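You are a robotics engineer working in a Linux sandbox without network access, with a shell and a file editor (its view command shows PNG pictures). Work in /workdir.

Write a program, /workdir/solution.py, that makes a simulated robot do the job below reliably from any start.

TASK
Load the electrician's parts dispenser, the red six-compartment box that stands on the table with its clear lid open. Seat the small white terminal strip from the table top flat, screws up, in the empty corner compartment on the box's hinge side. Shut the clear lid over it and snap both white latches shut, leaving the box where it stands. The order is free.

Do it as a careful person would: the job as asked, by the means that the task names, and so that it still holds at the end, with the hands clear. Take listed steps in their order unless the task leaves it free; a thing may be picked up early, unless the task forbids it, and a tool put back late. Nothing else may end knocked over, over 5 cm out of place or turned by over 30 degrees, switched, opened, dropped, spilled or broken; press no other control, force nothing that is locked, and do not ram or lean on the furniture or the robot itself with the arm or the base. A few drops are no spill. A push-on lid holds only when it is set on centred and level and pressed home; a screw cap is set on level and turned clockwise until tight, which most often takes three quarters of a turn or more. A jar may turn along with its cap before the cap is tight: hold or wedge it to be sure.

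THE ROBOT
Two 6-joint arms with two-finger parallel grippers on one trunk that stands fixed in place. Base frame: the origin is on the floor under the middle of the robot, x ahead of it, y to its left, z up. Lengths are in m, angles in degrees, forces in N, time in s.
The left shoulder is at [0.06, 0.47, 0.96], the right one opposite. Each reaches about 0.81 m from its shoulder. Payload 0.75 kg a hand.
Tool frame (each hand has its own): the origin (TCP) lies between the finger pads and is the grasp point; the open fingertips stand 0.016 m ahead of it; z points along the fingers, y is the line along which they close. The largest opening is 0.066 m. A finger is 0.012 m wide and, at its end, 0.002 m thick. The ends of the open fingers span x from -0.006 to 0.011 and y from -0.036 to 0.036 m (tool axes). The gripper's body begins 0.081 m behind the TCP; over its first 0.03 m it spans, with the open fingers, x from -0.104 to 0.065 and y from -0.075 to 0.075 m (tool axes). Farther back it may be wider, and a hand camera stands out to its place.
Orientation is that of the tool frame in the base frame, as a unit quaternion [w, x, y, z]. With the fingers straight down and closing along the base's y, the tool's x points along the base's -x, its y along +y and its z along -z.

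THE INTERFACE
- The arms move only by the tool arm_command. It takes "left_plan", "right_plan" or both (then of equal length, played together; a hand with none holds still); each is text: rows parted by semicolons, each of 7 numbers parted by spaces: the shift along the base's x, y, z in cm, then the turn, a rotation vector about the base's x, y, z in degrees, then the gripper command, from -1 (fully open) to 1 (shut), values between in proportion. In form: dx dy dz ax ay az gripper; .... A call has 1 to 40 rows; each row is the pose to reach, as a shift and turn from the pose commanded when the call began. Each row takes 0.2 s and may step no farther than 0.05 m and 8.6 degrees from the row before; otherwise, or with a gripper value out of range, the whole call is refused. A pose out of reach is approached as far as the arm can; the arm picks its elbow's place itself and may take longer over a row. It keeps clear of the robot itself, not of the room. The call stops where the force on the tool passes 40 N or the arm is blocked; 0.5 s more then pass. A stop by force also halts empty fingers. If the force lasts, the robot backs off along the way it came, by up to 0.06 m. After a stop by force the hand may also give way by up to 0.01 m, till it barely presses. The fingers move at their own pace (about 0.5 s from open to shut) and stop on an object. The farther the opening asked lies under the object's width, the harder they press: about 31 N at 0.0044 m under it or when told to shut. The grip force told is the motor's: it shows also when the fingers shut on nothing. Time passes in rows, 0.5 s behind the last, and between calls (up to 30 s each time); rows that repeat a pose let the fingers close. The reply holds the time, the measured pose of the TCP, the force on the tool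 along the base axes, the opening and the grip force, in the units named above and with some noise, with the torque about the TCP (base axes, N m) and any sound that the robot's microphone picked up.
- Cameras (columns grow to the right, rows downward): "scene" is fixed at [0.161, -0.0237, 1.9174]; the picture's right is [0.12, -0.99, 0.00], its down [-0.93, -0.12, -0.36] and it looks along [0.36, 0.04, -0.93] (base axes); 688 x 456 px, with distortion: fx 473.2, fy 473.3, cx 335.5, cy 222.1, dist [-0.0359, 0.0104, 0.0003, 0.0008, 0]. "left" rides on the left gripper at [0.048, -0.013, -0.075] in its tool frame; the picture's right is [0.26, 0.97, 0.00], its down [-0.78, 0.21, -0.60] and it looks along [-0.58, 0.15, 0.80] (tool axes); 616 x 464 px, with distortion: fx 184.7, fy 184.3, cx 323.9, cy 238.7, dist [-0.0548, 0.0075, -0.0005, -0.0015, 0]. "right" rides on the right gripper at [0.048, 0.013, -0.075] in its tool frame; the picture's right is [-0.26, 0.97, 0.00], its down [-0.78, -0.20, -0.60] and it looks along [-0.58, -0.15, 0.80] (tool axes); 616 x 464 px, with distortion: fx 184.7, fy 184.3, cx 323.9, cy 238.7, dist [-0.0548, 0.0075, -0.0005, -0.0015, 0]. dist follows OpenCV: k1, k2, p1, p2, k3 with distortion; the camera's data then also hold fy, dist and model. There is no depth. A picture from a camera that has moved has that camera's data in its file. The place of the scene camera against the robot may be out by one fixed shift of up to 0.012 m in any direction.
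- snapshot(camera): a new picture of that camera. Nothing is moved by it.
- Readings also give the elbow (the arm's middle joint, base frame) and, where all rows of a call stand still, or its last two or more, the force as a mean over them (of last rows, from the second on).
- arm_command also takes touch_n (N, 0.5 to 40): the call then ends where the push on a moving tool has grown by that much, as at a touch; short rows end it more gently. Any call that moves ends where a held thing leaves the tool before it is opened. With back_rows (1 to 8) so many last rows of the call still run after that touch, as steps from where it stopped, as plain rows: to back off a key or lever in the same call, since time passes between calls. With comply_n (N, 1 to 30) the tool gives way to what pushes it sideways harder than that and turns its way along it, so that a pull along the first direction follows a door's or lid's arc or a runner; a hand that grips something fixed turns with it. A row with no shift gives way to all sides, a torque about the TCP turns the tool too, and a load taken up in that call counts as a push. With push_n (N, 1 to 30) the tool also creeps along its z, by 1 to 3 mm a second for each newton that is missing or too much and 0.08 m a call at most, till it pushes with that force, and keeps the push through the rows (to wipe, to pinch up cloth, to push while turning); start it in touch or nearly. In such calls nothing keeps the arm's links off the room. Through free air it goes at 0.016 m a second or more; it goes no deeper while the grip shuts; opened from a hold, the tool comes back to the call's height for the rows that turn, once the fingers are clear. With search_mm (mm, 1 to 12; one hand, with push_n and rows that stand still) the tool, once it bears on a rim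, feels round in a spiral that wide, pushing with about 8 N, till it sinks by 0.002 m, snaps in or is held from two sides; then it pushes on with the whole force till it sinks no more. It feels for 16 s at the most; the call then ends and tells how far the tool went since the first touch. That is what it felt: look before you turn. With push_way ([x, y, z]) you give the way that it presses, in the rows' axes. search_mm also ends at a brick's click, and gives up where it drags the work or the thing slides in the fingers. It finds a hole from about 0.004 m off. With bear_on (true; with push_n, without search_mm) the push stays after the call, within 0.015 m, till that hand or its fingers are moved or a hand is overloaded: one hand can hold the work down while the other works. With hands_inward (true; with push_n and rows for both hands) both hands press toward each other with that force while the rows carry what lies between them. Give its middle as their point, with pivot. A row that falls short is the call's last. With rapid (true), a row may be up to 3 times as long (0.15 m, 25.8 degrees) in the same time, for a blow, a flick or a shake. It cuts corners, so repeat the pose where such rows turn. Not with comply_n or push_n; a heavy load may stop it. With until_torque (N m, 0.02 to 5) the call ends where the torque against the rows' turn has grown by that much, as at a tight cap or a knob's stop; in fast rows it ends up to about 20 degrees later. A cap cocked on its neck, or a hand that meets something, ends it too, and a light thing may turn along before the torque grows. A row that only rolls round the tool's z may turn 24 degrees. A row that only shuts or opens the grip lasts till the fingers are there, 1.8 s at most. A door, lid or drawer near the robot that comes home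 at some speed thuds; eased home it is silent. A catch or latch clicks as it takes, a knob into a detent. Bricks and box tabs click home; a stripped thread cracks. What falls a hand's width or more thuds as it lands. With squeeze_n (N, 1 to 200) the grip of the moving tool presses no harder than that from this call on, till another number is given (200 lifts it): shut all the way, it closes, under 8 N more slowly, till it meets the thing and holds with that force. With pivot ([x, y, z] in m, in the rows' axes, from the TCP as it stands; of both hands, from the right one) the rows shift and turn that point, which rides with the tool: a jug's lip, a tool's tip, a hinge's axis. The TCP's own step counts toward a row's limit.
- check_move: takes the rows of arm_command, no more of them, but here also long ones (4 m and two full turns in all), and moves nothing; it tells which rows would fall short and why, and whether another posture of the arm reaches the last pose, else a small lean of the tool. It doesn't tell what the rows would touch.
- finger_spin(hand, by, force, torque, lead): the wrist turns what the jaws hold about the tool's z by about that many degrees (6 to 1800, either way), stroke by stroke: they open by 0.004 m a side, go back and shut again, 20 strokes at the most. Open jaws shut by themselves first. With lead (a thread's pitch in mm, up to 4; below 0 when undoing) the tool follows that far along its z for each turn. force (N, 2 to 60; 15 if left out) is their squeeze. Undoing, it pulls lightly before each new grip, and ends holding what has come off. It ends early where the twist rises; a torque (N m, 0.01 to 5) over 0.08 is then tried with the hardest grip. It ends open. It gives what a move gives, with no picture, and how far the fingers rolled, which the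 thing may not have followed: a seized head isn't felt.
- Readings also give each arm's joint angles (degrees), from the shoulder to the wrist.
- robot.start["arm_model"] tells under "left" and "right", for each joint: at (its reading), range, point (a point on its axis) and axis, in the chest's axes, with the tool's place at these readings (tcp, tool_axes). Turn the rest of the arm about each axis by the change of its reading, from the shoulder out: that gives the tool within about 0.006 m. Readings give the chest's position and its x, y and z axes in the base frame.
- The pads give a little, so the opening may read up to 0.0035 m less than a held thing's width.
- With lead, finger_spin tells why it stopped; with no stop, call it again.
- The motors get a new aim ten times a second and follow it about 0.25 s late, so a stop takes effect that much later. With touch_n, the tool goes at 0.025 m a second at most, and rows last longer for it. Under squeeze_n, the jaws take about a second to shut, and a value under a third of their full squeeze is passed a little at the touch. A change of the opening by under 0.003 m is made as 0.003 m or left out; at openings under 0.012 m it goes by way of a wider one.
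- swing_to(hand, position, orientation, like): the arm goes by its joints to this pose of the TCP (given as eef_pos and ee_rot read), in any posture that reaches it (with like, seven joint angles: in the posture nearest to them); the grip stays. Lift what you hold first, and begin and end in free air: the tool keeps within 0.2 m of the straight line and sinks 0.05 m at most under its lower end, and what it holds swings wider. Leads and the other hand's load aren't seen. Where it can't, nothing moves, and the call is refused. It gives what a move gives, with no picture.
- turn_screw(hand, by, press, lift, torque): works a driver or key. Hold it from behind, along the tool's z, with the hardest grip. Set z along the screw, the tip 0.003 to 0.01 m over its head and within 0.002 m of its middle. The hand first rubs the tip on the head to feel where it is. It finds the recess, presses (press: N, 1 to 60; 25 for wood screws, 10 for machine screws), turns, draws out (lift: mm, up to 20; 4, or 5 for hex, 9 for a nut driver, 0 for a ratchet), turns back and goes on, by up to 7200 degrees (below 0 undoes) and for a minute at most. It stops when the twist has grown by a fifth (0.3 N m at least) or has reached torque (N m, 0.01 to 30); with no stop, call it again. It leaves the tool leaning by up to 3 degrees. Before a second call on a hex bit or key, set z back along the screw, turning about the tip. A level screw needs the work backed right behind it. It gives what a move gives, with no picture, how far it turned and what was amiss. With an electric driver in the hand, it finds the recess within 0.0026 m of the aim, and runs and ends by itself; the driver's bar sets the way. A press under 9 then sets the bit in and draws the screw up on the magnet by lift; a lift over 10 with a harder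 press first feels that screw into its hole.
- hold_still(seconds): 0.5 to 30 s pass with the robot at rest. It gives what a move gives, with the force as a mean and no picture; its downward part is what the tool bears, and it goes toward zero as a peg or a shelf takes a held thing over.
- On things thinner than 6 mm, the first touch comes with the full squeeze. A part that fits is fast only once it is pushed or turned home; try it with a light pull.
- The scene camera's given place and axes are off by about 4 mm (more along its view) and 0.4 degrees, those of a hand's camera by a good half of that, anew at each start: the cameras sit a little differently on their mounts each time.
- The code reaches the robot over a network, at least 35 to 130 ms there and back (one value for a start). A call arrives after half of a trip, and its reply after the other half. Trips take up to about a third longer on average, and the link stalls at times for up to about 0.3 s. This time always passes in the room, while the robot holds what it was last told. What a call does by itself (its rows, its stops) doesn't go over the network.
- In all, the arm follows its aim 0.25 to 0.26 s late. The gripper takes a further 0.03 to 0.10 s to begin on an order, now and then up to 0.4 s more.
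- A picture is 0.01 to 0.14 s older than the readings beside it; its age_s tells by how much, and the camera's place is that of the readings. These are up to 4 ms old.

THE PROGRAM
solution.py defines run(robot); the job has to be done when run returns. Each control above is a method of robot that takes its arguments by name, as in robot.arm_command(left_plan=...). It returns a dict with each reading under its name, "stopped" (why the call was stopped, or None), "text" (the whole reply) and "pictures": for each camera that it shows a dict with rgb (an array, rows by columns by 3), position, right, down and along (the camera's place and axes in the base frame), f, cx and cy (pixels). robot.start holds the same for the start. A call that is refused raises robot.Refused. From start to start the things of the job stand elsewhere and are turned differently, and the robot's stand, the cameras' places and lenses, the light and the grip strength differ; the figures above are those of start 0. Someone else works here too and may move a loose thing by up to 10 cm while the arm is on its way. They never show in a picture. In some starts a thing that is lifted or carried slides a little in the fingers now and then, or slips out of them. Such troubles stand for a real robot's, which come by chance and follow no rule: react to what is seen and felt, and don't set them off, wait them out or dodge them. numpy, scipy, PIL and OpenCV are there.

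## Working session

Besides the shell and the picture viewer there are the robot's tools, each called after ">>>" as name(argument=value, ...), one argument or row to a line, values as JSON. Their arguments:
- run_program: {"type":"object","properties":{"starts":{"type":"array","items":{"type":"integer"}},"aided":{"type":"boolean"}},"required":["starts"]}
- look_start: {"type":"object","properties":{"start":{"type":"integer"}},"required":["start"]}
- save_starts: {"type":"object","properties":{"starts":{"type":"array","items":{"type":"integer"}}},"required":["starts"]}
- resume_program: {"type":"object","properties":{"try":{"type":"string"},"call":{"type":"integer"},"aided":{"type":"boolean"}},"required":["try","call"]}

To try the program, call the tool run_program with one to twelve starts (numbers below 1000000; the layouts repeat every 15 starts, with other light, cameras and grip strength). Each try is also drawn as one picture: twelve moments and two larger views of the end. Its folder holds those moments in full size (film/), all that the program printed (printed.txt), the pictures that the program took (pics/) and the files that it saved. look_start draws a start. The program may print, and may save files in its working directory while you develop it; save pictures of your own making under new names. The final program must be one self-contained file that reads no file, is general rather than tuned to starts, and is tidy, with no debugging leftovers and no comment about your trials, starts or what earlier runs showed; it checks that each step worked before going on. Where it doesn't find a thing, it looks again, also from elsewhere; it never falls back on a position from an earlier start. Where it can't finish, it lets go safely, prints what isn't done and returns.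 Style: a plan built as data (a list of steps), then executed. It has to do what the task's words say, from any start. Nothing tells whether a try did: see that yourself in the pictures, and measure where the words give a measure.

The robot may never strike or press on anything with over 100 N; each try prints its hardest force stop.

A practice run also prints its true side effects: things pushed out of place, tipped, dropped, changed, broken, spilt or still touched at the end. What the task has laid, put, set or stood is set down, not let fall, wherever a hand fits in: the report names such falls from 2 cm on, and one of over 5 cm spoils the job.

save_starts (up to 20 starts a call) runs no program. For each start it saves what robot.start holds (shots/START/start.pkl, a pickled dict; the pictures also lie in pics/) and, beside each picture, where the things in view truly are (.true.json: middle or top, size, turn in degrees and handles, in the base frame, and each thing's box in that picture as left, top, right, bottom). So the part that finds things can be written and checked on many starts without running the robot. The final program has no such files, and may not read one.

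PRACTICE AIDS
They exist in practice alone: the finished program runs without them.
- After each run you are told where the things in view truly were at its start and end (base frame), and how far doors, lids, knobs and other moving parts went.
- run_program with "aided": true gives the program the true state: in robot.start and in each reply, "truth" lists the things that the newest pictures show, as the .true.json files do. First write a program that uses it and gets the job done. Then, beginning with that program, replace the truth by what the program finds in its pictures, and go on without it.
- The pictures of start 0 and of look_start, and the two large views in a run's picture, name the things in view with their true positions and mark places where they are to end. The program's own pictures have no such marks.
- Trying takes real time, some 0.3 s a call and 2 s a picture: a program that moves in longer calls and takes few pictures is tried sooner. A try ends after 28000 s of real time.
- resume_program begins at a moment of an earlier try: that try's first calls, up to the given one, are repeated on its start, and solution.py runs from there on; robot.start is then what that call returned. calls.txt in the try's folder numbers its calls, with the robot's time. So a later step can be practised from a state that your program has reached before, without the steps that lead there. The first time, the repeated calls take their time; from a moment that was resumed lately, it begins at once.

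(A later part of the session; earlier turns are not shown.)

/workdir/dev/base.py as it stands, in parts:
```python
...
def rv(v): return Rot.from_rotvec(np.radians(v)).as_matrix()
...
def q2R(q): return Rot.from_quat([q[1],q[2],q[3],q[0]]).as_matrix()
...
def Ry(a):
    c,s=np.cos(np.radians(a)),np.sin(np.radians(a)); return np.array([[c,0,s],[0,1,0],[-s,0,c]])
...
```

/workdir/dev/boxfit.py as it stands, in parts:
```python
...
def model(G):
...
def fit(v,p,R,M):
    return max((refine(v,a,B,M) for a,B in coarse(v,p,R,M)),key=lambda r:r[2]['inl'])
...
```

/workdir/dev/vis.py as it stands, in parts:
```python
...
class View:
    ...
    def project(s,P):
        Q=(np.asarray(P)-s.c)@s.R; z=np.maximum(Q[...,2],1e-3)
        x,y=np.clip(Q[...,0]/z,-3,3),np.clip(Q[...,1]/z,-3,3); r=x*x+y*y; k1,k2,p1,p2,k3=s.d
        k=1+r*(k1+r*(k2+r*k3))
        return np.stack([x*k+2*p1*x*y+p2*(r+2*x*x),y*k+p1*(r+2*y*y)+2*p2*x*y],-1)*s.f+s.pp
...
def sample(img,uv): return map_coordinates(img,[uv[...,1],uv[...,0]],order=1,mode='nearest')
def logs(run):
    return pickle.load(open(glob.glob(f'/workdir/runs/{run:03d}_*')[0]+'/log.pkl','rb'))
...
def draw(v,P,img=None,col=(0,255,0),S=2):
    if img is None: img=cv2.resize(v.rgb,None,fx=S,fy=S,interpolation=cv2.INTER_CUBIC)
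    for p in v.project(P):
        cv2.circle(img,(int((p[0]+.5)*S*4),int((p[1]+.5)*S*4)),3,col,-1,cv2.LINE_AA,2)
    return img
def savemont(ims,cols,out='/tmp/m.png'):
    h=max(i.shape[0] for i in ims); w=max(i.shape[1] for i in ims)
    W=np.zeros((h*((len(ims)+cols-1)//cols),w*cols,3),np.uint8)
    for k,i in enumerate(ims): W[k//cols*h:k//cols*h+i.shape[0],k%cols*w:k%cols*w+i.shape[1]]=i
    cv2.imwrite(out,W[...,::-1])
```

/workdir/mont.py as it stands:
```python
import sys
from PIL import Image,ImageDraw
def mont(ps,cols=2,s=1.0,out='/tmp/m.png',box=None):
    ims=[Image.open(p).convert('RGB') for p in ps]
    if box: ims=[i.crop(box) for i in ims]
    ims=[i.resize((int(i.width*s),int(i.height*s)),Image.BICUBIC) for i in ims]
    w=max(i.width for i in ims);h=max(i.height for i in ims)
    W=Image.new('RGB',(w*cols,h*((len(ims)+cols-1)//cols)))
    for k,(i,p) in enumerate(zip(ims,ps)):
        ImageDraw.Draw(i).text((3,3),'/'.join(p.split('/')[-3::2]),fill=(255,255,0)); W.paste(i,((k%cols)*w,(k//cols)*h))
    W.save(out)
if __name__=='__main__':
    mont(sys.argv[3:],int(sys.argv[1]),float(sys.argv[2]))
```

>>> resume_program(
  try="runs/007_start0",
  call=16,
  aided=true,
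)

```text
start 0: the program ran to its end; ended at 56 s after 44 calls; force stops 0; side effects: none; picture: runs/010_start0/film.png
truly, at the start (base frame, m): terminal strip middle [0.432, -0.13, 0.887], turned -64.0 degrees; empty corner of the wiring compartment box top [0.616, 0.059, 0.888], turned -90.0 degrees; wiring compartment box lid middle [0.67, 0.124, 0.995], turned to 91.9 degrees (shut 0.0, open 92.0); wiring compartment box left latch middle [0.498, 0.185, 0.928], turned to 45.5 degrees (shut 0.0, open 80.0); wiring compartment box right latch middle [0.499, 0.061, 0.928], turned to 45.3 degrees (shut 0.0, open 80.0); voltage pen switch middle [0.498, 0.322, 0.903], slid to 0.0 (shut 0.0, open 0.01); voltage pen middle [0.51, 0.281, 0.889], turned -74.0 degrees; cartridge fuse middle [0.548, 0.126, 0.899], turned -87.0 degrees; wire connector middle [0.553, 0.055, 0.9], turned -97.0 degrees; wiring compartment box middle [0.583, 0.124, 0.908], turned -90.0 degrees; cartridge fuse middle [0.617, 0.186, 0.892], turned -88.0 degrees; wire connector middle [0.617, 0.12, 0.893], turned -86.0 degrees
truly, at the end (base frame, m): terminal strip middle [0.432, -0.13, 0.887], turned -64.0 degrees; empty corner of the wiring compartment box top [0.647, 0.063, 0.886], turned -87.0 degrees; wiring compartment box lid middle [0.61, 0.125, 0.931], turned to -0.0 degrees (shut 0.0, open 92.0); wiring compartment box left latch middle [0.523, 0.183, 0.925], turned to 36.7 degrees (shut 0.0, open 80.0); wiring compartment box right latch middle [0.527, 0.059, 0.917], turned to 46.0 degrees (shut 0.0, open 80.0); cartridge fuse middle [0.576, 0.127, 0.895], turned -85.0 degrees; voltage pen middle [0.504, 0.276, 0.891], turned -62.0 degrees; voltage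 pen switch middle [0.484, 0.314, 0.907], slid to 0.0 (shut 0.0, open 0.01); wiring compartment box middle [0.611, 0.126, 0.907], turned -87.0 degrees; cartridge fuse middle [0.643, 0.19, 0.896], turned -85.0 degrees; wire connector middle [0.584, 0.056, 0.893], turned -94.0 degrees; wire connector middle [0.646, 0.124, 0.895], turned -83.0 degrees; socket parts drawer middle [0.574, 0.157, 0.749], slid to 0.0 (shut 0.0, open 0.372); cross-line laser switch middle [0.835, 0.128, 0.975], slid to 0.0 (shut 0.0, open 0.024); cross-line laser middle [0.85, 0.12, 0.925], turned -90.0 degrees; last length of the pipe in the bender middle [0.63, 0.574, 0.92], turned to 0.0 degrees (shut 0.0, open 30.0)
truly, parts that move: wiring compartment box lid turns from 0 (shut) to 92 (open) degrees: 91.9 at the start, -0 to 91.9 on the way, -0 at the end; wiring compartment box left latch turns from 0 (shut) to 80 (open) degrees: 45.5 at the start, 36.7 to 52.8 on the way, 36.7 at the end; wiring compartment box right latch turns from 0 (shut) to 80 (open) degrees: 45.3 at the start, 45.3 to 59 on the way, 46 at the end; voltage pen switch slides from 0 (shut) to 10 (open) mm: 0 at the start, 0 to 0 on the way, 0 at the end; socket parts drawer slides from 0 (shut) to 372 (open) mm: 0 at the start, 0 to 0 on the way, 0 at the end; pipe bender lever turns from 0 (shut) to 100 (open) degrees: 0 at the start, 0 to 0 on the way, 0 at the end; last length of the pipe in the bender turns from 0 (shut) to 30 (open) degrees: 0 at the start, 0 to 0 on the way, 0 at the end; cross-line laser switch slides from 0 (shut) to 24 (open) mm: 0 at the start, 0 to 0 on the way, 0 at the end
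gles [-0.0, 45.6, 49.4] box [0.593 0.126 0.928] [3.2 0.1 5.5]
19 a-5 l 37.1 err [-2.8 -2.   0.1] [-0.1  0.2 -0.3] F [-13.7, 14.3, -1.7] w 0.0  
      angles [-0.0, 45.6, 49.0] box [0.595 0.126 0.927] [3.2 0.2 6. ]
20 a-10 l 38.1 err [-2.9 -1.6  1.2] [-0.1 -0.  -0.1] F [-14.2, 14.6, -1.5] w 0.0  
      angles [-0.0, 45.6, 46.2] box [0.595 0.126 0.927] [3.2 0.2 6.5]
22 up l 39.3 err [-0.7  0.9 -2.7] [0.2 0.4 0.3] F [1.2, 0.2, -7.4] w 0.0  
      angles [-0.0, 45.6, 46.0] box [0.595 0.127 0.927] [3.2 0.2 6.4]
24 pre l 41.4 err [-0.5  0.8  0.2] [-0.1 -0.1 -0.2] F [11.8, -11.3, -0.2] w 0.0  
   box fit 136 172 [15.1  7.6  1.4] [-1.1 -0.   6.2]
26 near l 43.8 err [ 0.6 -0.   1. ] [ 0.2 -0.2 -0.1] F [-10.4, 7.3, -0.2] w 0.0  
   box fit 130 170 [0.1 0.3 0.2] [ 0.1 -0.2  0.2]
      angles [-0.0, 45.6, 46.0] box [0.595 0.127 0.927] [3.2 0.2 6.4]
28 a45 l 45.5 err [-1.4 -1.7  2.6] [-0.3 -0.1 -0.3] F [-11.2, 8.2, 1.2] w 0.0  
      angles [-0.0, 52.8, 46.0] box [0.6   0.125 0.927] [3.2 0.1 5.6]
30 a38 l 46.5 err [-0.4 -0.7  1.8] [ 0.1  0.1 -0.2] F [-12.2, 9.4, -1.3] w 0.0  
      angles [-0.0, 52.7, 46.0] box [0.603 0.125 0.927] [2.7 1.6 4.7]
31 a30 l 47.5 err [-1.1 -1.2  0.4] [-0.7  0.3  0.3] F [-10.8, 7.2, 0.5] w 0.0  
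      angles [-0.0, 50.4, 46.0] box [0.604 0.125 0.928] [2.7 1.1 4.7]
33 a22 l 48.5 err [ 0.  -0.4  0.5] [ 0.  -0.1 -0.3] F [-12.4, 7.9, -1.6] w 0.0  
      angles [-0.0, 49.6, 46.0] box [0.607 0.126 0.927] [1.8 2.3 4.2]
34 a15 l 49.5 err [-2.2 -0.6 -0.1] [-0.2  0.3  0.1] F [-11.4, 6.9, 0.4] w 0.0  
      angles [-0.0, 48.7, 46.0] box [0.607 0.126 0.927] [1.8 2.3 4.2]
36 a10 l 50.5 err [-0.7 -1.3  0.5] [-0.2 -0.1  0.1] F [-12.5, 8.3, -0.6] w 0.0  
      angles [-0.0, 43.6, 46.0] box [0.608 0.125 0.927] [2.3 1.7 3.7]
37 a5 l 51.5 err [-1.9 -1.8  0. ] [-0.2 -0.1  0.1] F [-13.6, 8.3, -1.7] w 0.0  
      angles [-0.0, 42.7, 46.0] box [0.608 0.125 0.927] [2.2 1.7 3.7]
38 a0 l 52.5 err [-1.9 -1.6  1. ] [-0.2 -0.1  0. ] F [-12.9, 7.5, 0.1] w 0.0  
      angles [-0.0, 39.6, 46.0] box [0.609 0.125 0.928] [2.3 1.7 3.8]
40 a-5 l 53.5 err [-1.9 -1.7  1.4] [-0.2 -0.1 -0.1] F [-13.0, 7.3, 0.0] w 0.0  
      angles [-0.0, 36.7, 46.0] box [0.61  0.124 0.928] [2.8 1.1 2.8]
41 a-10 l 54.5 err [-1.7 -1.   1.5] [-0.2 -0.1 -0.1] F [-12.7, 7.5, 0.8] w 0.0  
      angles [-0.0, 36.7, 46.0] box [0.612 0.125 0.927] [2.7 1.5 2.8]
43 up l 55.7 err [ 0.3 -0.9 -1.4] [-0.1  0.1  0.1] F [0.0, 0.3, -8.9] w 0.0  
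      angles [-0.0, 36.7, 46.0] box [0.612 0.125 0.927] [2.7 1.5 2.8]
```

```bash
cd /workdir; head -32 runs/010_start0/printed.txt; python3 mont.py 3 1.0 $(ls runs/010_start0/pics/*_left.png | head -9)
```

```text
      angles [-0.0, 45.5, 45.3] box [0.582 0.12  0.927] [3.2 0.  0. ]
1 sw l t 22.8 [0.4604, 0.0837, 1.0084] lag [-1.1  3.7 -9.1] F [-11.3, 15.0, -3.1] w 0.0 q [  52.1   23.6   73.5  -26.8   60.5 -126.8]  
   box fit 168 212 [ -6.3   4.1 -17.1] [-0.7  2.7 -1.1]
3 pre l 24.4 err [ 1.4 -1.1  0.3] [-0.2 -0.   0.3] F [1.3, -2.0, 5.7] w 0.0  
   box fit 98 152 [0.2 1.4 0.8] [ 0.2 -0.3  0.6]
5 near l 26.7 err [ 1.5 -1.7  4.6] [-0.5 -0.3 -0.3] F [-8.6, 9.0, 2.3] w 0.0  
   box fit 91 135 [ 0.4 -0.1  1.4] [ 0.4 -0.6  0.3]
      angles [-0.0, 45.5, 45.3] box [0.582 0.12  0.927] [3.2 0.  0. ]
7 a45 l 28.5 err [-0.6 -2.9  2.4] [-0.5 -0.3 -0.2] F [-12.0, 13.1, -0.6] w 0.0  
      angles [-0.0, 45.6, 58.8] box [0.586 0.122 0.927] [3.2 0.1 2.3]
9 a38 l 29.6 err [-2.6 -2.7  0.2] [-0.4  0.3 -0.1] F [-10.0, 9.3, 0.0] w 0.0  
      angles [-0.0, 45.6, 59.0] box [0.586 0.122 0.927] [3.2 0.1 2.3]
10 a30 l 30.7 err [-2.6 -1.5 -0.5] [-0.1  0.3 -0.1] F [-12.8, 12.5, -0.8] w 0.0  
      angles [-0.0, 45.6, 58.2] box [0.588 0.123 0.927] [3.2 0.1 3.2]
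12 a22 l 32.0 err [-2.1 -0.7  0.7] [ 0.1 -0.1 -0.4] F [-12.7, 13.1, -1.0] w 0.0  
      angles [-0.0, 45.6, 56.1] box [0.59  0.124 0.927] [3.2 0.9 3.7]
13 a15 l 32.9 err [-1.7 -1.1  0.2] [ 0.1 -0.   0.1] F [-12.4, 13.5, -0.9] w 0.0  
      angles [-0.0, 45.6, 50.7] box [0.59  0.123 0.927] [3.2 0.2 3.7]
15 a10 l 34.1 err [-2.7 -1.3  0. ] [-0.1  0.3 -0.1] F [-13.1, 12.0, 0.0] w 0.0  
      angles [-0.0, 45.6, 50.8] box [0.591 0.124 0.927] [3.2 0.1 4.2]
16 a5 l 35.0 err [-2.9 -1.4  0. ] [-0.3  0.1 -0. ] F [-10.5, 10.0, 1.0] w 0.0  
      angles [-0.0, 45.6, 50.4] box [0.592 0.125 0.927] [3.2 0.1 5.1]
17 a0 l 36.0 err [-2.6 -1.8 -0. ] [-0.2  0.1  0. ] F [-13.4, 13.4, -1.1] w 0.0  
      angles [-0.0, 45.6, 49.4] box [0.593 0.126 0.928] [3.2 0.1 5.5]
19 a-5 l 37.1 err [-2.8 -2.   0.1] [-0.1  0.2 -0.3] F [-13.7, 14.3, -1.7] w 0.0  
      angles [-0.0, 45.6, 49.0] box [0.595 0.126 0.927] [3.2 0.2 6. ]
20 a-10 l 38.1 err [-2.9 -1.6  1.2] [-0.1 -0.  -0.1] F [-14.2, 14.6, -1.5] w 0.0  
      angles [-0.0, 45.6, 46.2] box [0.595 0.126 0.927] [3.2 0.2 6.5]
22 up l 39.3 err [-0.7  0.9 -2.7] [0.2 0.4 0.3] F [1.2, 0.2, -7.4] w 0.0  
      angles [-0.0, 45.6, 46.0] box [0.595 0.127 0.927] [3.2 0.2 6.4]
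24 pre l 41.4 err [-0.5  0.8  0.2] [-0.1 -0.1 -0.2] F [11.8, -11.3, -0.2] w 0.0  
   box fit 136 172 [15.1  7.6  1.4] [-1.1 -0.   6.2]
```

View /tmp/m.png

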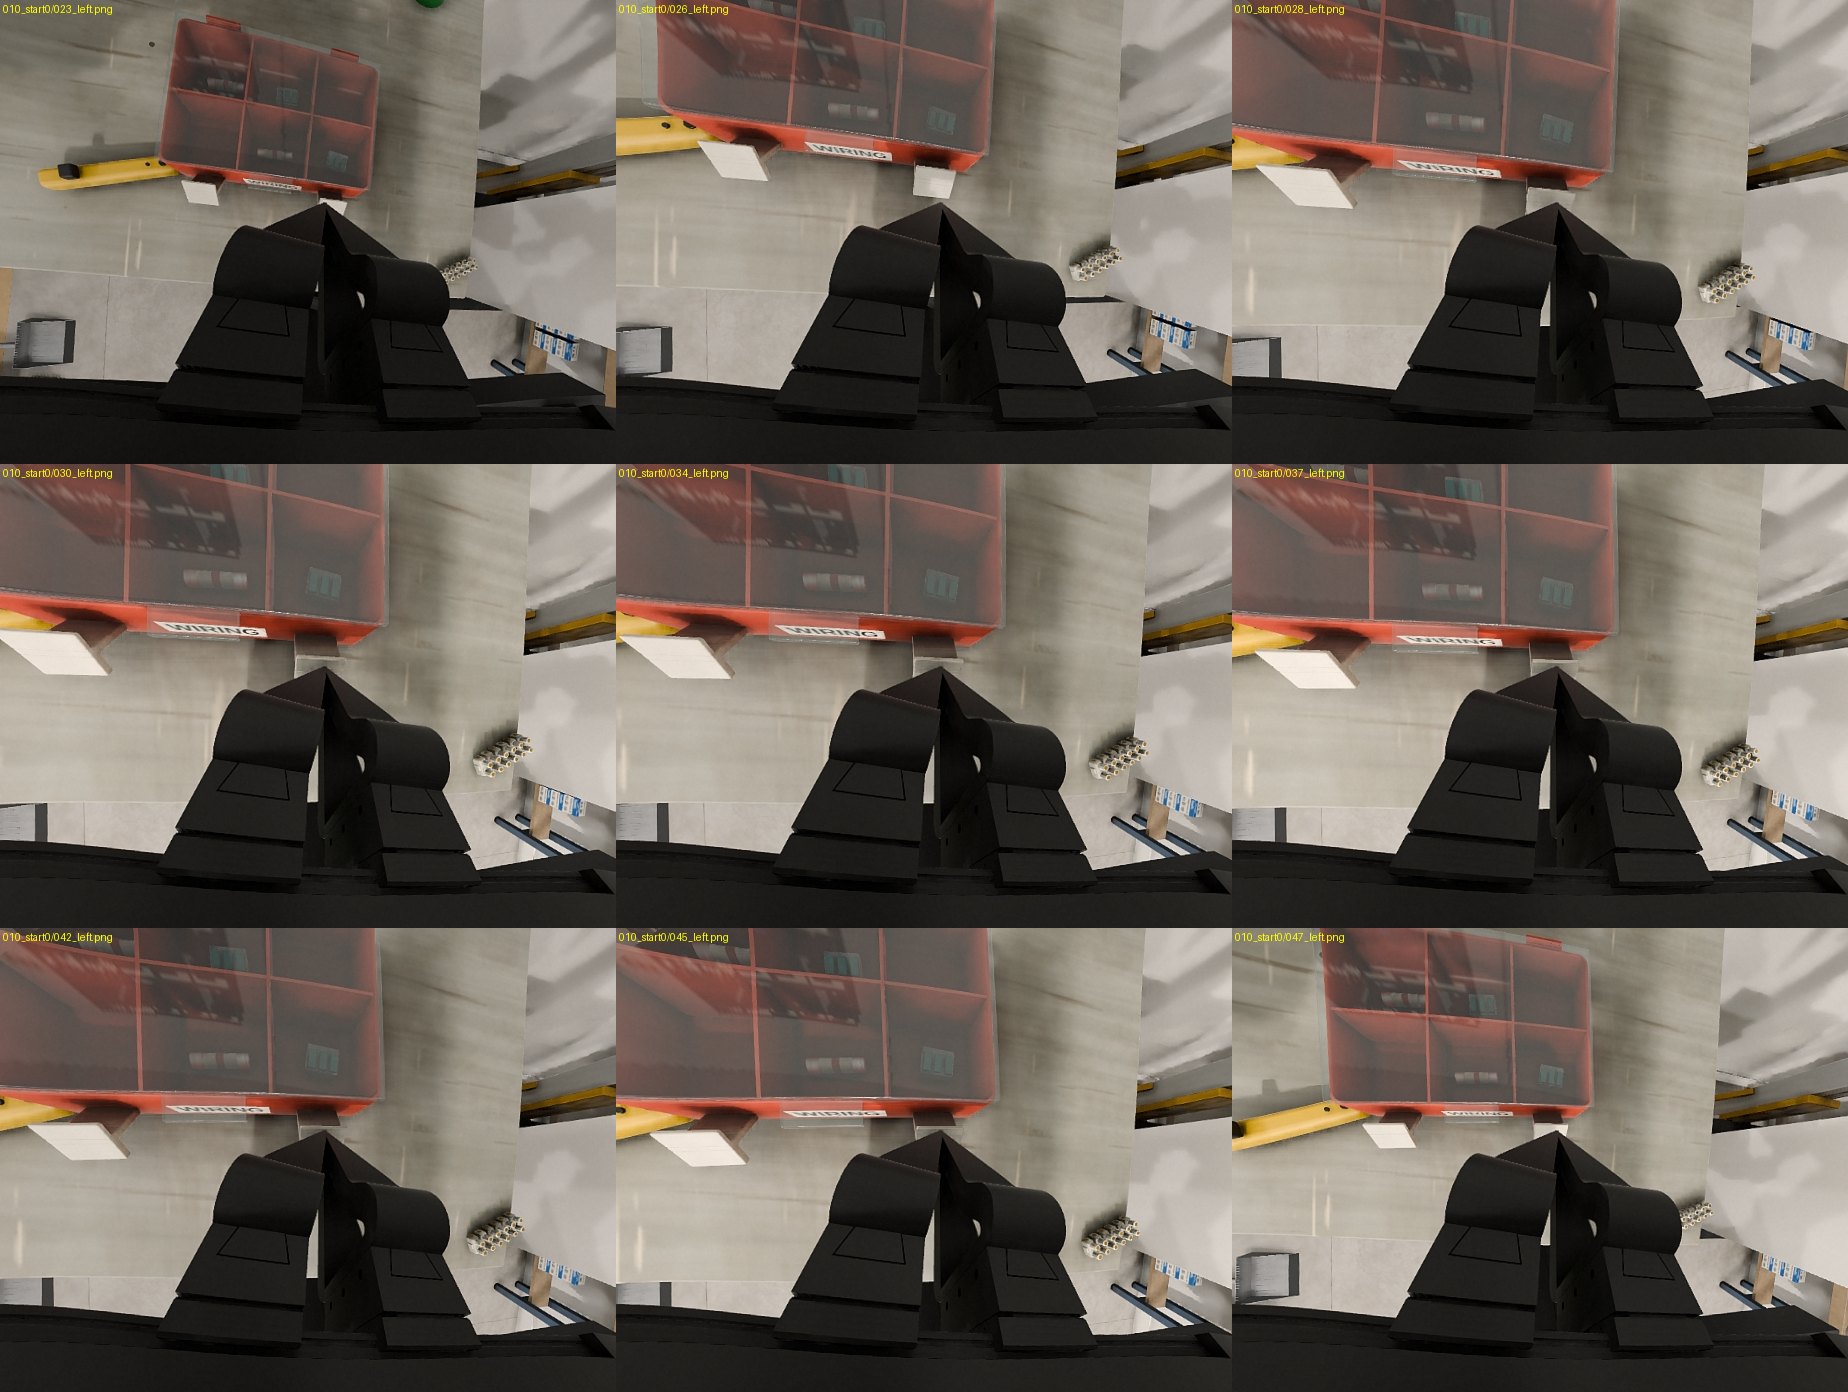

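```bash
cd /workdir/dev; cat > an7.py <<'E'
from boxfit import *
M=model(G); L=logs(10); ims=[]
pB=np.array([.582,.120,.927])+[-.005,.005,-.016]; RB=rv([2.5,2.5,-1])
def ang(d,n):
    for x in d.get('truth') or []:
        if x['name']=='wiring compartment box '+n+' latch': return x['now']
k=0
for n,(tag,d) in enumerate(L):
    if tag.startswith('snap'):
        v=View(d['pictures']['left']); p,R,f=fit(v,pB,RB,M); pB,RB=p,R
        t=np.array(d['read']['left_eef_pos']); Rt=q2R(d['read']['left_ee_rot'])
        y=-.062 if n<24 else .062; a=ang(d,'right' if n<24 else 'left')
        o=[]
        for x in(-.006,.006):
            q=R.T@(t+Rt@[x,0,.016]-p)-[-.0705,y,-.018]; o.append(Ry(a)@q*1000)
        print(n,f['inl'],f['tot'],a,o)
        im=None
        for yy,nm in((.062,'left'),(-.062,'right')):
            P=[np.array([-.0705,yy,-.018])+Ry(-ang(d,nm))@[vv,s*.014,.027] for vv in(-.016,.006) for s in(-1,1)]+[np.array([-.0705,yy+s*.014,-.018]) for s in(-1,1)]
            im=draw(v,p+np.array(P)@R.T,im,S=4)
        draw(v,[t+Rt@[x,0,.016] for x in(-.006,0,.006)],im,col=(255,0,0),S=4)
        ims.append(im[480:900,0:1600])
savemont([ims[i] for i in(1,2,3,5)],1)
E
python3 an7.py
```

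```text
2 167 212 45.3 [array([37.8049, 22.2636, 98.2818]), array([49.6401, 21.426 , 96.4853])]
4 106 153 45.3 [array([-5.1323,  1.1475, 66.9996]), array([ 6.6443,  0.1614, 64.9164])]
6 91 135 45.3 [array([-5.7039, -0.2181, 40.0598]), array([ 6.0615, -1.2879, 37.9547])]
8 85 123 58.8 [array([-4.8589, -0.1669, 37.1259]), array([ 6.0802, -1.6286, 32.4143])]
11 83 125 58.2 [array([-3.338 ,  1.3418, 37.1116]), array([ 7.5723, -0.2329, 32.3697])]
14 92 135 50.7 [array([-2.9957,  2.5706, 36.1357]), array([ 8.4416,  0.8367, 32.945 ])]
18 84 140 49.4 [array([-2.2521,  2.7331, 35.785 ]), array([ 9.2376,  0.8131, 32.904 ])]
21 89 143 46.1 [array([-2.427 ,  3.2254, 35.2409]), array([ 9.2002,  1.1629, 33.1065])]
23 147 200 46.0 [array([23.9055,  7.7667, 74.439 ]), array([35.5531,  5.7876, 72.3372])]
25 135 172 45.6 [array([-11.468 ,  10.6072,  73.2247]), array([ 0.1403,  8.3394, 71.1987])]
27 128 170 45.6 [array([-7.9732,  1.6268, 37.5354]), array([ 3.6231, -0.6987, 35.5059])]
29 125 165 52.8 [array([-8.4934,  0.4001, 35.7204]), array([ 2.7709, -1.7572, 32.1901])]
32 126 170 50.4 [array([-7.8919, -0.1827, 35.2443]), array([ 3.5447, -2.1586, 32.1948])]
35 128 174 48.7 [array([-7.3067, -0.3353, 34.7194]), array([ 4.2584, -2.3834, 32.2587])]
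39 136 181 39.6 [array([-7.6245, -1.2764, 33.392 ]), array([ 4.2048, -3.1908, 32.7592])]
42 123 181 36.7 [array([-7.8418, -1.0671, 33.0779]), array([ 4.0257, -2.8405, 32.9432])]
44 158 212 36.7 [array([13.0366,  1.5523, 78.0026]), array([24.9198, -0.1135, 77.8832])]
```

View /tmp/m.png

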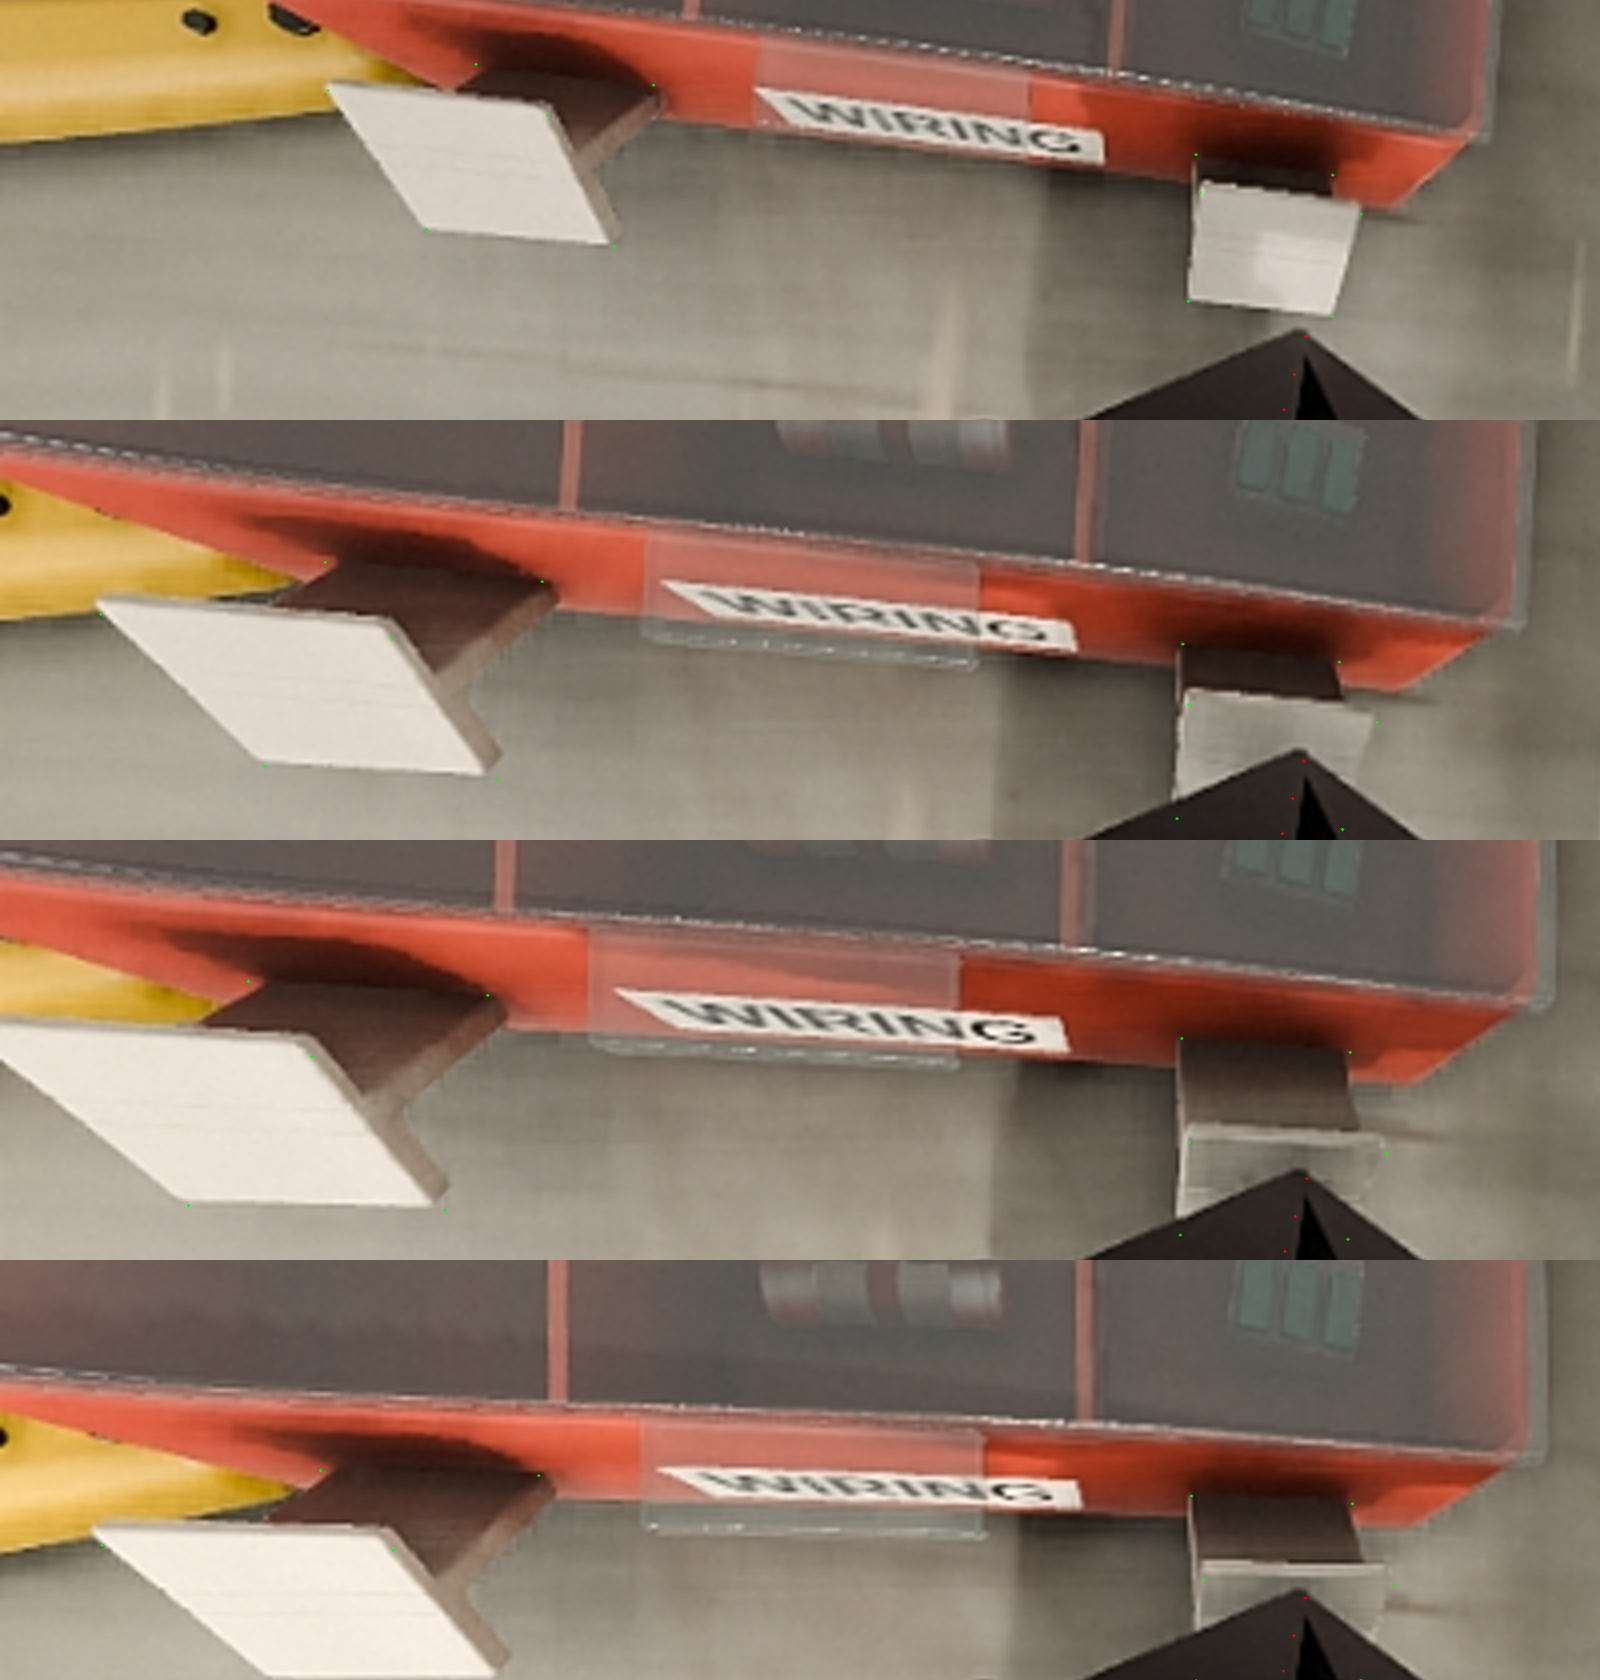

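```bash
cd /workdir/dev; cat > an8.py <<'E'
from boxfit import *
ims=[]
def tips(v,t,Rt,w=.033): return [t+Rt@[x,s*w,.016] for x in(-.006,.006) for s in(-1,1)]
for k in range(15):
    S=pickle.load(open(f'/workdir/shots/{k}/start.pkl','rb'))
    for h in('left',):
        v=View(S['pictures'][h]); t=np.array(S[h+'_eef_pos']); Rt=q2R(S[h+'_ee_rot'])
        print(k,h,(Rt.T@(v.c-t)*1000).round(1),(Rt.T@v.R)[:,2],v.f,v.pp,S[h+'_gripper_width'])
        im=draw(v,tips(v,t,Rt),S=4,col=(255,0,0)); c=(v.pp*4).astype(int); ims.append(im[c[1]-260:c[1]+60,c[0]-400:c[0]+400])
savemont(ims[:10],2)
E
python3 an8.py
```

```text
0 left [ 47.2 -12.6 -76.4] [-0.5773  0.1511  0.8024] [184.7 184.3] [323.9 238.7] 0.066
1 left [ 47.1 -12.6 -76.5] [-0.5766  0.1522  0.8027] [184.7 184.3] [323.9 238.7] 0.066
2 left [ 47.4 -12.7 -76. ] [-0.5765  0.1531  0.8026] [184.7 184.3] [323.9 238.7] 0.0659
3 left [ 48.2 -12.2 -76. ] [-0.5759  0.152   0.8033] [184.7 184.3] [323.9 238.7] 0.066
4 left [ 47.9 -13.1 -76.3] [-0.5765  0.155   0.8023] [184.7 184.3] [323.9 238.7] 0.0659
5 left [ 47.5 -12.  -76. ] [-0.5771  0.1521  0.8024] [184.7 184.3] [323.9 238.7] 0.066
6 left [ 47.7 -13.3 -76.5] [-0.5759  0.1546  0.8028] [184.7 184.3] [323.9 238.7] 0.0659
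7 left [ 47.5 -13.  -76.4] [-0.5779  0.1508  0.8021] [184.7 184.3] [323.9 238.7] 0.066
8 left [ 48.1 -12.3 -76.2] [-0.5769  0.1524  0.8025] [184.7 184.3] [323.9 238.7] 0.0661
9 left [ 47.3 -12.3 -76.4] [-0.5763  0.1517  0.803 ] [184.7 184.3] [323.9 238.7] 0.066
10 left [ 48.1 -12.7 -75.7] [-0.5765  0.1516  0.8029] [184.7 184.3] [323.9 238.7] 0.066
11 left [ 47.2 -12.8 -76.5] [-0.5773  0.1521  0.8022] [184.7 184.3] [323.9 238.7] 0.0659
12 left [ 48.  -12.2 -76.1] [-0.5774  0.1528  0.8021] [184.7 184.3] [323.9 238.7] 0.066
13 left [ 47.5 -12.8 -76.1] [-0.5781  0.1524  0.8016] [184.7 184.3] [323.9 238.7] 0.0659
14 left [ 48.3 -12.3 -76. ] [-0.5786  0.1535  0.801 ] [184.7 184.3] [323.9 238.7] 0.066
```

View /tmp/m.png

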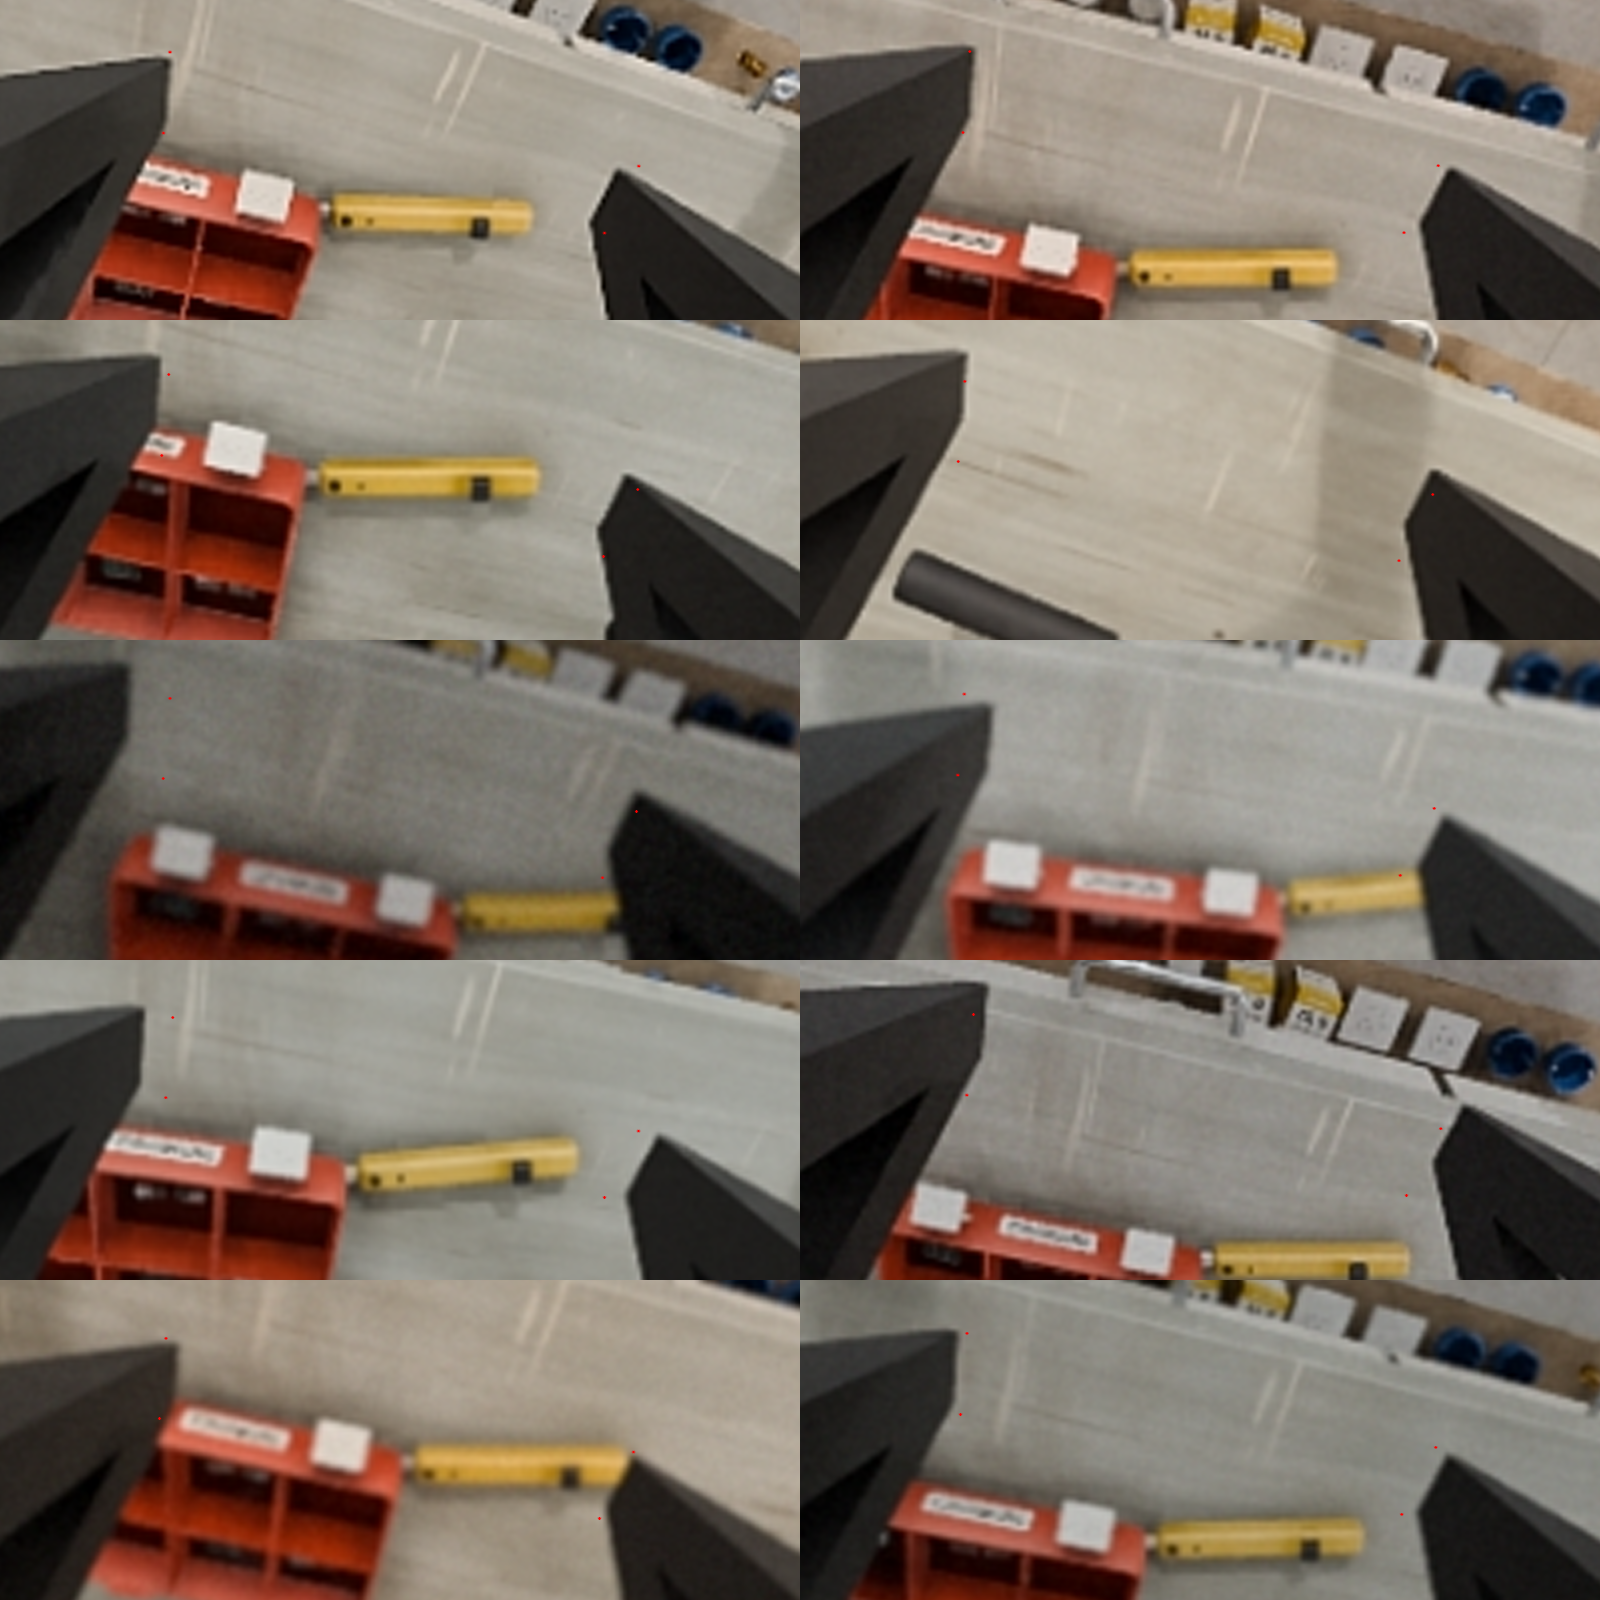

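```bash
cd /workdir/dev; cat > fing.py <<'E'
from boxfit import *
FG=dict(xb=-.0045,xa=.006,kb=.33,ka=.33,ky=.28,t0=.001,xb2=0.,xa2=0.,kb2=0.,ka2=0.)
def fmodel(F,half=.033):
    "outline samples of the open fingers in the tool frame: points, directions along, points inside"
    P=[];T=[];I=[]
    for s in(-1,1):
        xb,xa,kb,ka=[F[k]+s*F[k+'2'] for k in('xb','xa','kb','ka')]
        for x in np.linspace(xb+.002,xa-.002,6): P.append([x,s*half,.016]);T.append([1,0,0])
        for d in np.linspace(.003,.022,10):
            P.append([xb-kb*d,s*half,.016-d]);T.append([-kb,0,-1])
            P.append([xa+ka*d,s*(half+F['t0']+F['ky']*d),.016-d]);T.append([ka,s*F['ky'],-1])
        I+=[[.002,s*(half+.001),.004]]*26
    return np.array(P),np.array(T,float),np.array(I)
def ffit(v,t,Rt,FM,x=None):
    P,T,I=FM; W=t+P@Rt.T; gray=v.rgb.astype(np.float32).mean(2)
    uv=v.project(W); d=v.project(W+T@Rt.T*1e-3)-uv; n=np.c_[d[:,1],-d[:,0]]; n/=np.linalg.norm(n,axis=1)[:,None]
    n*=np.sign(((uv-v.project(t+I@Rt.T))*n).sum(1))[:,None]
    if x is None:
        g=np.stack(np.meshgrid(*[np.arange(-.008,.0081,.001)]*2,np.arange(-.014,.0141,.002)),-1).reshape(-1,3)@v.R.T
        pts=v.project(W[None]-g[:,None]); sc=np.clip(sample(gray,pts+2.5*n)-sample(gray,pts-2.5*n),-20,60).sum(1)
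        x=g[sc.argmax()]
    for reach in(3,2,2):
        uv=v.project(W-x); s=np.arange(-reach-1.5,reach+1.51,.25); pr=sample(gray,uv[:,None]+n[:,None]*s[None,:,None])
        g=gaussian_filter(pr[:,8:]-pr[:,:-8],(0,2)); s=s[4:-4]; j=np.clip(g.argmax(1),1,len(s)-2); i=np.arange(len(j))
        a,b,c=g[i,j-1],g[i,j],g[i,j+1]; off=s[j]+np.clip((a-c)/(2*(a-2*b+c)-1e-9),-1,1)*.25; ok=b>6
        m=uv+n*off[:,None]
        r=least_squares(lambda e:(((v.project(W-e*1e-3)-m)*n).sum(1))[ok],x*1e3,loss='cauchy',f_scale=.4); x=r.x*1e-3
    return x,dict(m=m,n=n,ok=ok,r=r.fun)
if __name__=='__main__':
    D=[]
    for k in range(15):
        S=pickle.load(open(f'/workdir/shots/{k}/start.pkl','rb'))
        for h in('left','right'):
            D.append([View(S['pictures'][h]),np.array(S[h+'_eef_pos']),q2R(S[h+'_ee_rot']),None,None])
    keys=list(FG)
    for it in range(4):
        FM=fmodel(FG)
        for d in D: d[3],d[4]=ffit(*d[:3],FM)
        def res(x):
            P=fmodel(dict(zip(keys,x)))[0]; o=[]
            for k,(v,t,Rt,_,f) in enumerate(D):
                e=x[len(keys)+3*k:][:3]; o.append((((v.project(t+P@Rt.T-e)-f['m'])*f['n']).sum(1))[f['ok']])
            E=np.array([d[2].T@x[len(keys)+3*k:][:3] for k,d in enumerate(D)])
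            return np.concatenate(o+[E.ravel()/.003*.2])
        r=least_squares(res,np.r_[[FG[k] for k in keys],np.concatenate([d[3] for d in D])],loss='cauchy',f_scale=.5,x_scale='jac',max_nfev=12)
        FG.update(zip(keys,r.x)); print({k:round(float(x),5) for k,x in FG.items()})
    FM=fmodel(FG); ims=[];E=[]
    for v,t,Rt,_,_ in D:
        x,f=ffit(v,t,Rt,FM); E.append(Rt.T@x*1000); print((v.R.T@x*1000).round(1),f['ok'].sum(),(abs(f['r'])<.5).sum(),np.median(abs(f['r'])).round(2))
        im=draw(v,t+FM[0]@Rt.T-x,S=4,col=(255,0,0)); c=(v.pp*4).astype(int); ims.append(im[c[1]-300:c[1]+200,c[0]-500:c[0]+500])
    E=np.array(E); print(E[0::2].mean(0),E[1::2].mean(0),E.std(0))
    savemont(ims[:2]+ims[8:12],2)
E
time python3 fing.py
```

```text
{'xb': -0.00163, 'xa': 0.00724, 'kb': 0.19496, 'ka': 0.21907, 'ky': 0.42125, 't0': 0.00612, 'xb2': 2e-05, 'xa2': -7e-05, 'kb2': -0.00417, 'ka2': 0.00283}
{'xb': -0.00191, 'xa': 0.0073, 'kb': 0.21193, 'ka': 0.20822, 'ky': 0.40591, 't0': 0.00334, 'xb2': -8e-05, 'xa2': -2e-05, 'kb2': -0.00426, 'ka2': 0.00132}
{'xb': -0.00191, 'xa': 0.00733, 'kb': 0.21057, 'ka': 0.20541, 'ky': 0.42263, 't0': 0.00341, 'xb2': -8e-05, 'xa2': -3e-05, 'kb2': -0.00265, 'ka2': 0.00189}
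{'xb': -0.00185, 'xa': 0.00742, 'kb': 0.21018, 'ka': 0.21213, 'ky': 0.39536, 't0': 0.00328, 'xb2': -0.00011, 'xa2': -3e-05, 'kb2': -0.00297, 'ka2': 0.00042}
[ 2.  -1.2 -6.5] 51 45 0.1
[-3.3  1.9 -1.2] 51 45 0.15
[-0.3 -1.9  1. ] 52 42 0.17
[-0.1 -0.3  1.9] 50 44 0.13
[ 1.9  0.9 -2.2] 50 42 0.18
[0.4 1.1 1.5] 44 31 0.14
[ 0.4  2.2 -1.6] 52 46 0.08
[1.1 2.  0.1] 42 30 0.32
[2.8 0.4 6.5] 52 45 0.15
[ 2.8  0.6 -0.3] 47 41 0.14
[-2.3 -2.2 -4.9] 52 45 0.13
[-0.6  1.1  2.4] 45 40 0.12
[ 0.9 -3.1  8.1] 52 45 0.13
[-0.3 -2.   1.1] 49 44 0.14
[-2.1  1.7  1.1] 52 46 0.19
[-0.6 -0.8 -0.2] 49 40 0.14
[-0.4 -1.7 -4.2] 50 45 0.11
[1.6 0.6 2. ] 44 38 0.17
[ 0.3 -3.   3.5] 52 44 0.25
[-1.  -1.8  5. ] 45 37 0.1
[-0.4  3.4  4.1] 52 47 0.16
[ 0.4 -0.1 -3.7] 48 30 0.22
[-0.5 -3.  -0.4] 48 45 0.11
[-0.5 -1.9 -1.5] 51 36 0.21
[-0.3 -1.5  1.9] 52 46 0.13
[1.3 0.6 3.7] 49 44 0.17
[ 2.9 -1.6  2. ] 52 46 0.11
[-1.4 -3.4 -3.9] 51 43 0.13
[-0.3 -0.6 -0.5] 50 42 0.17
[-0.7  0.4  1.6] 51 46 0.12
[0.3601 0.2361 0.8667] [-0.2236 -0.1187  0.5185] [2.4584 1.554  2.7505]
real	0m36.144s
user	0m34.906s
sys	0m6.877s
```

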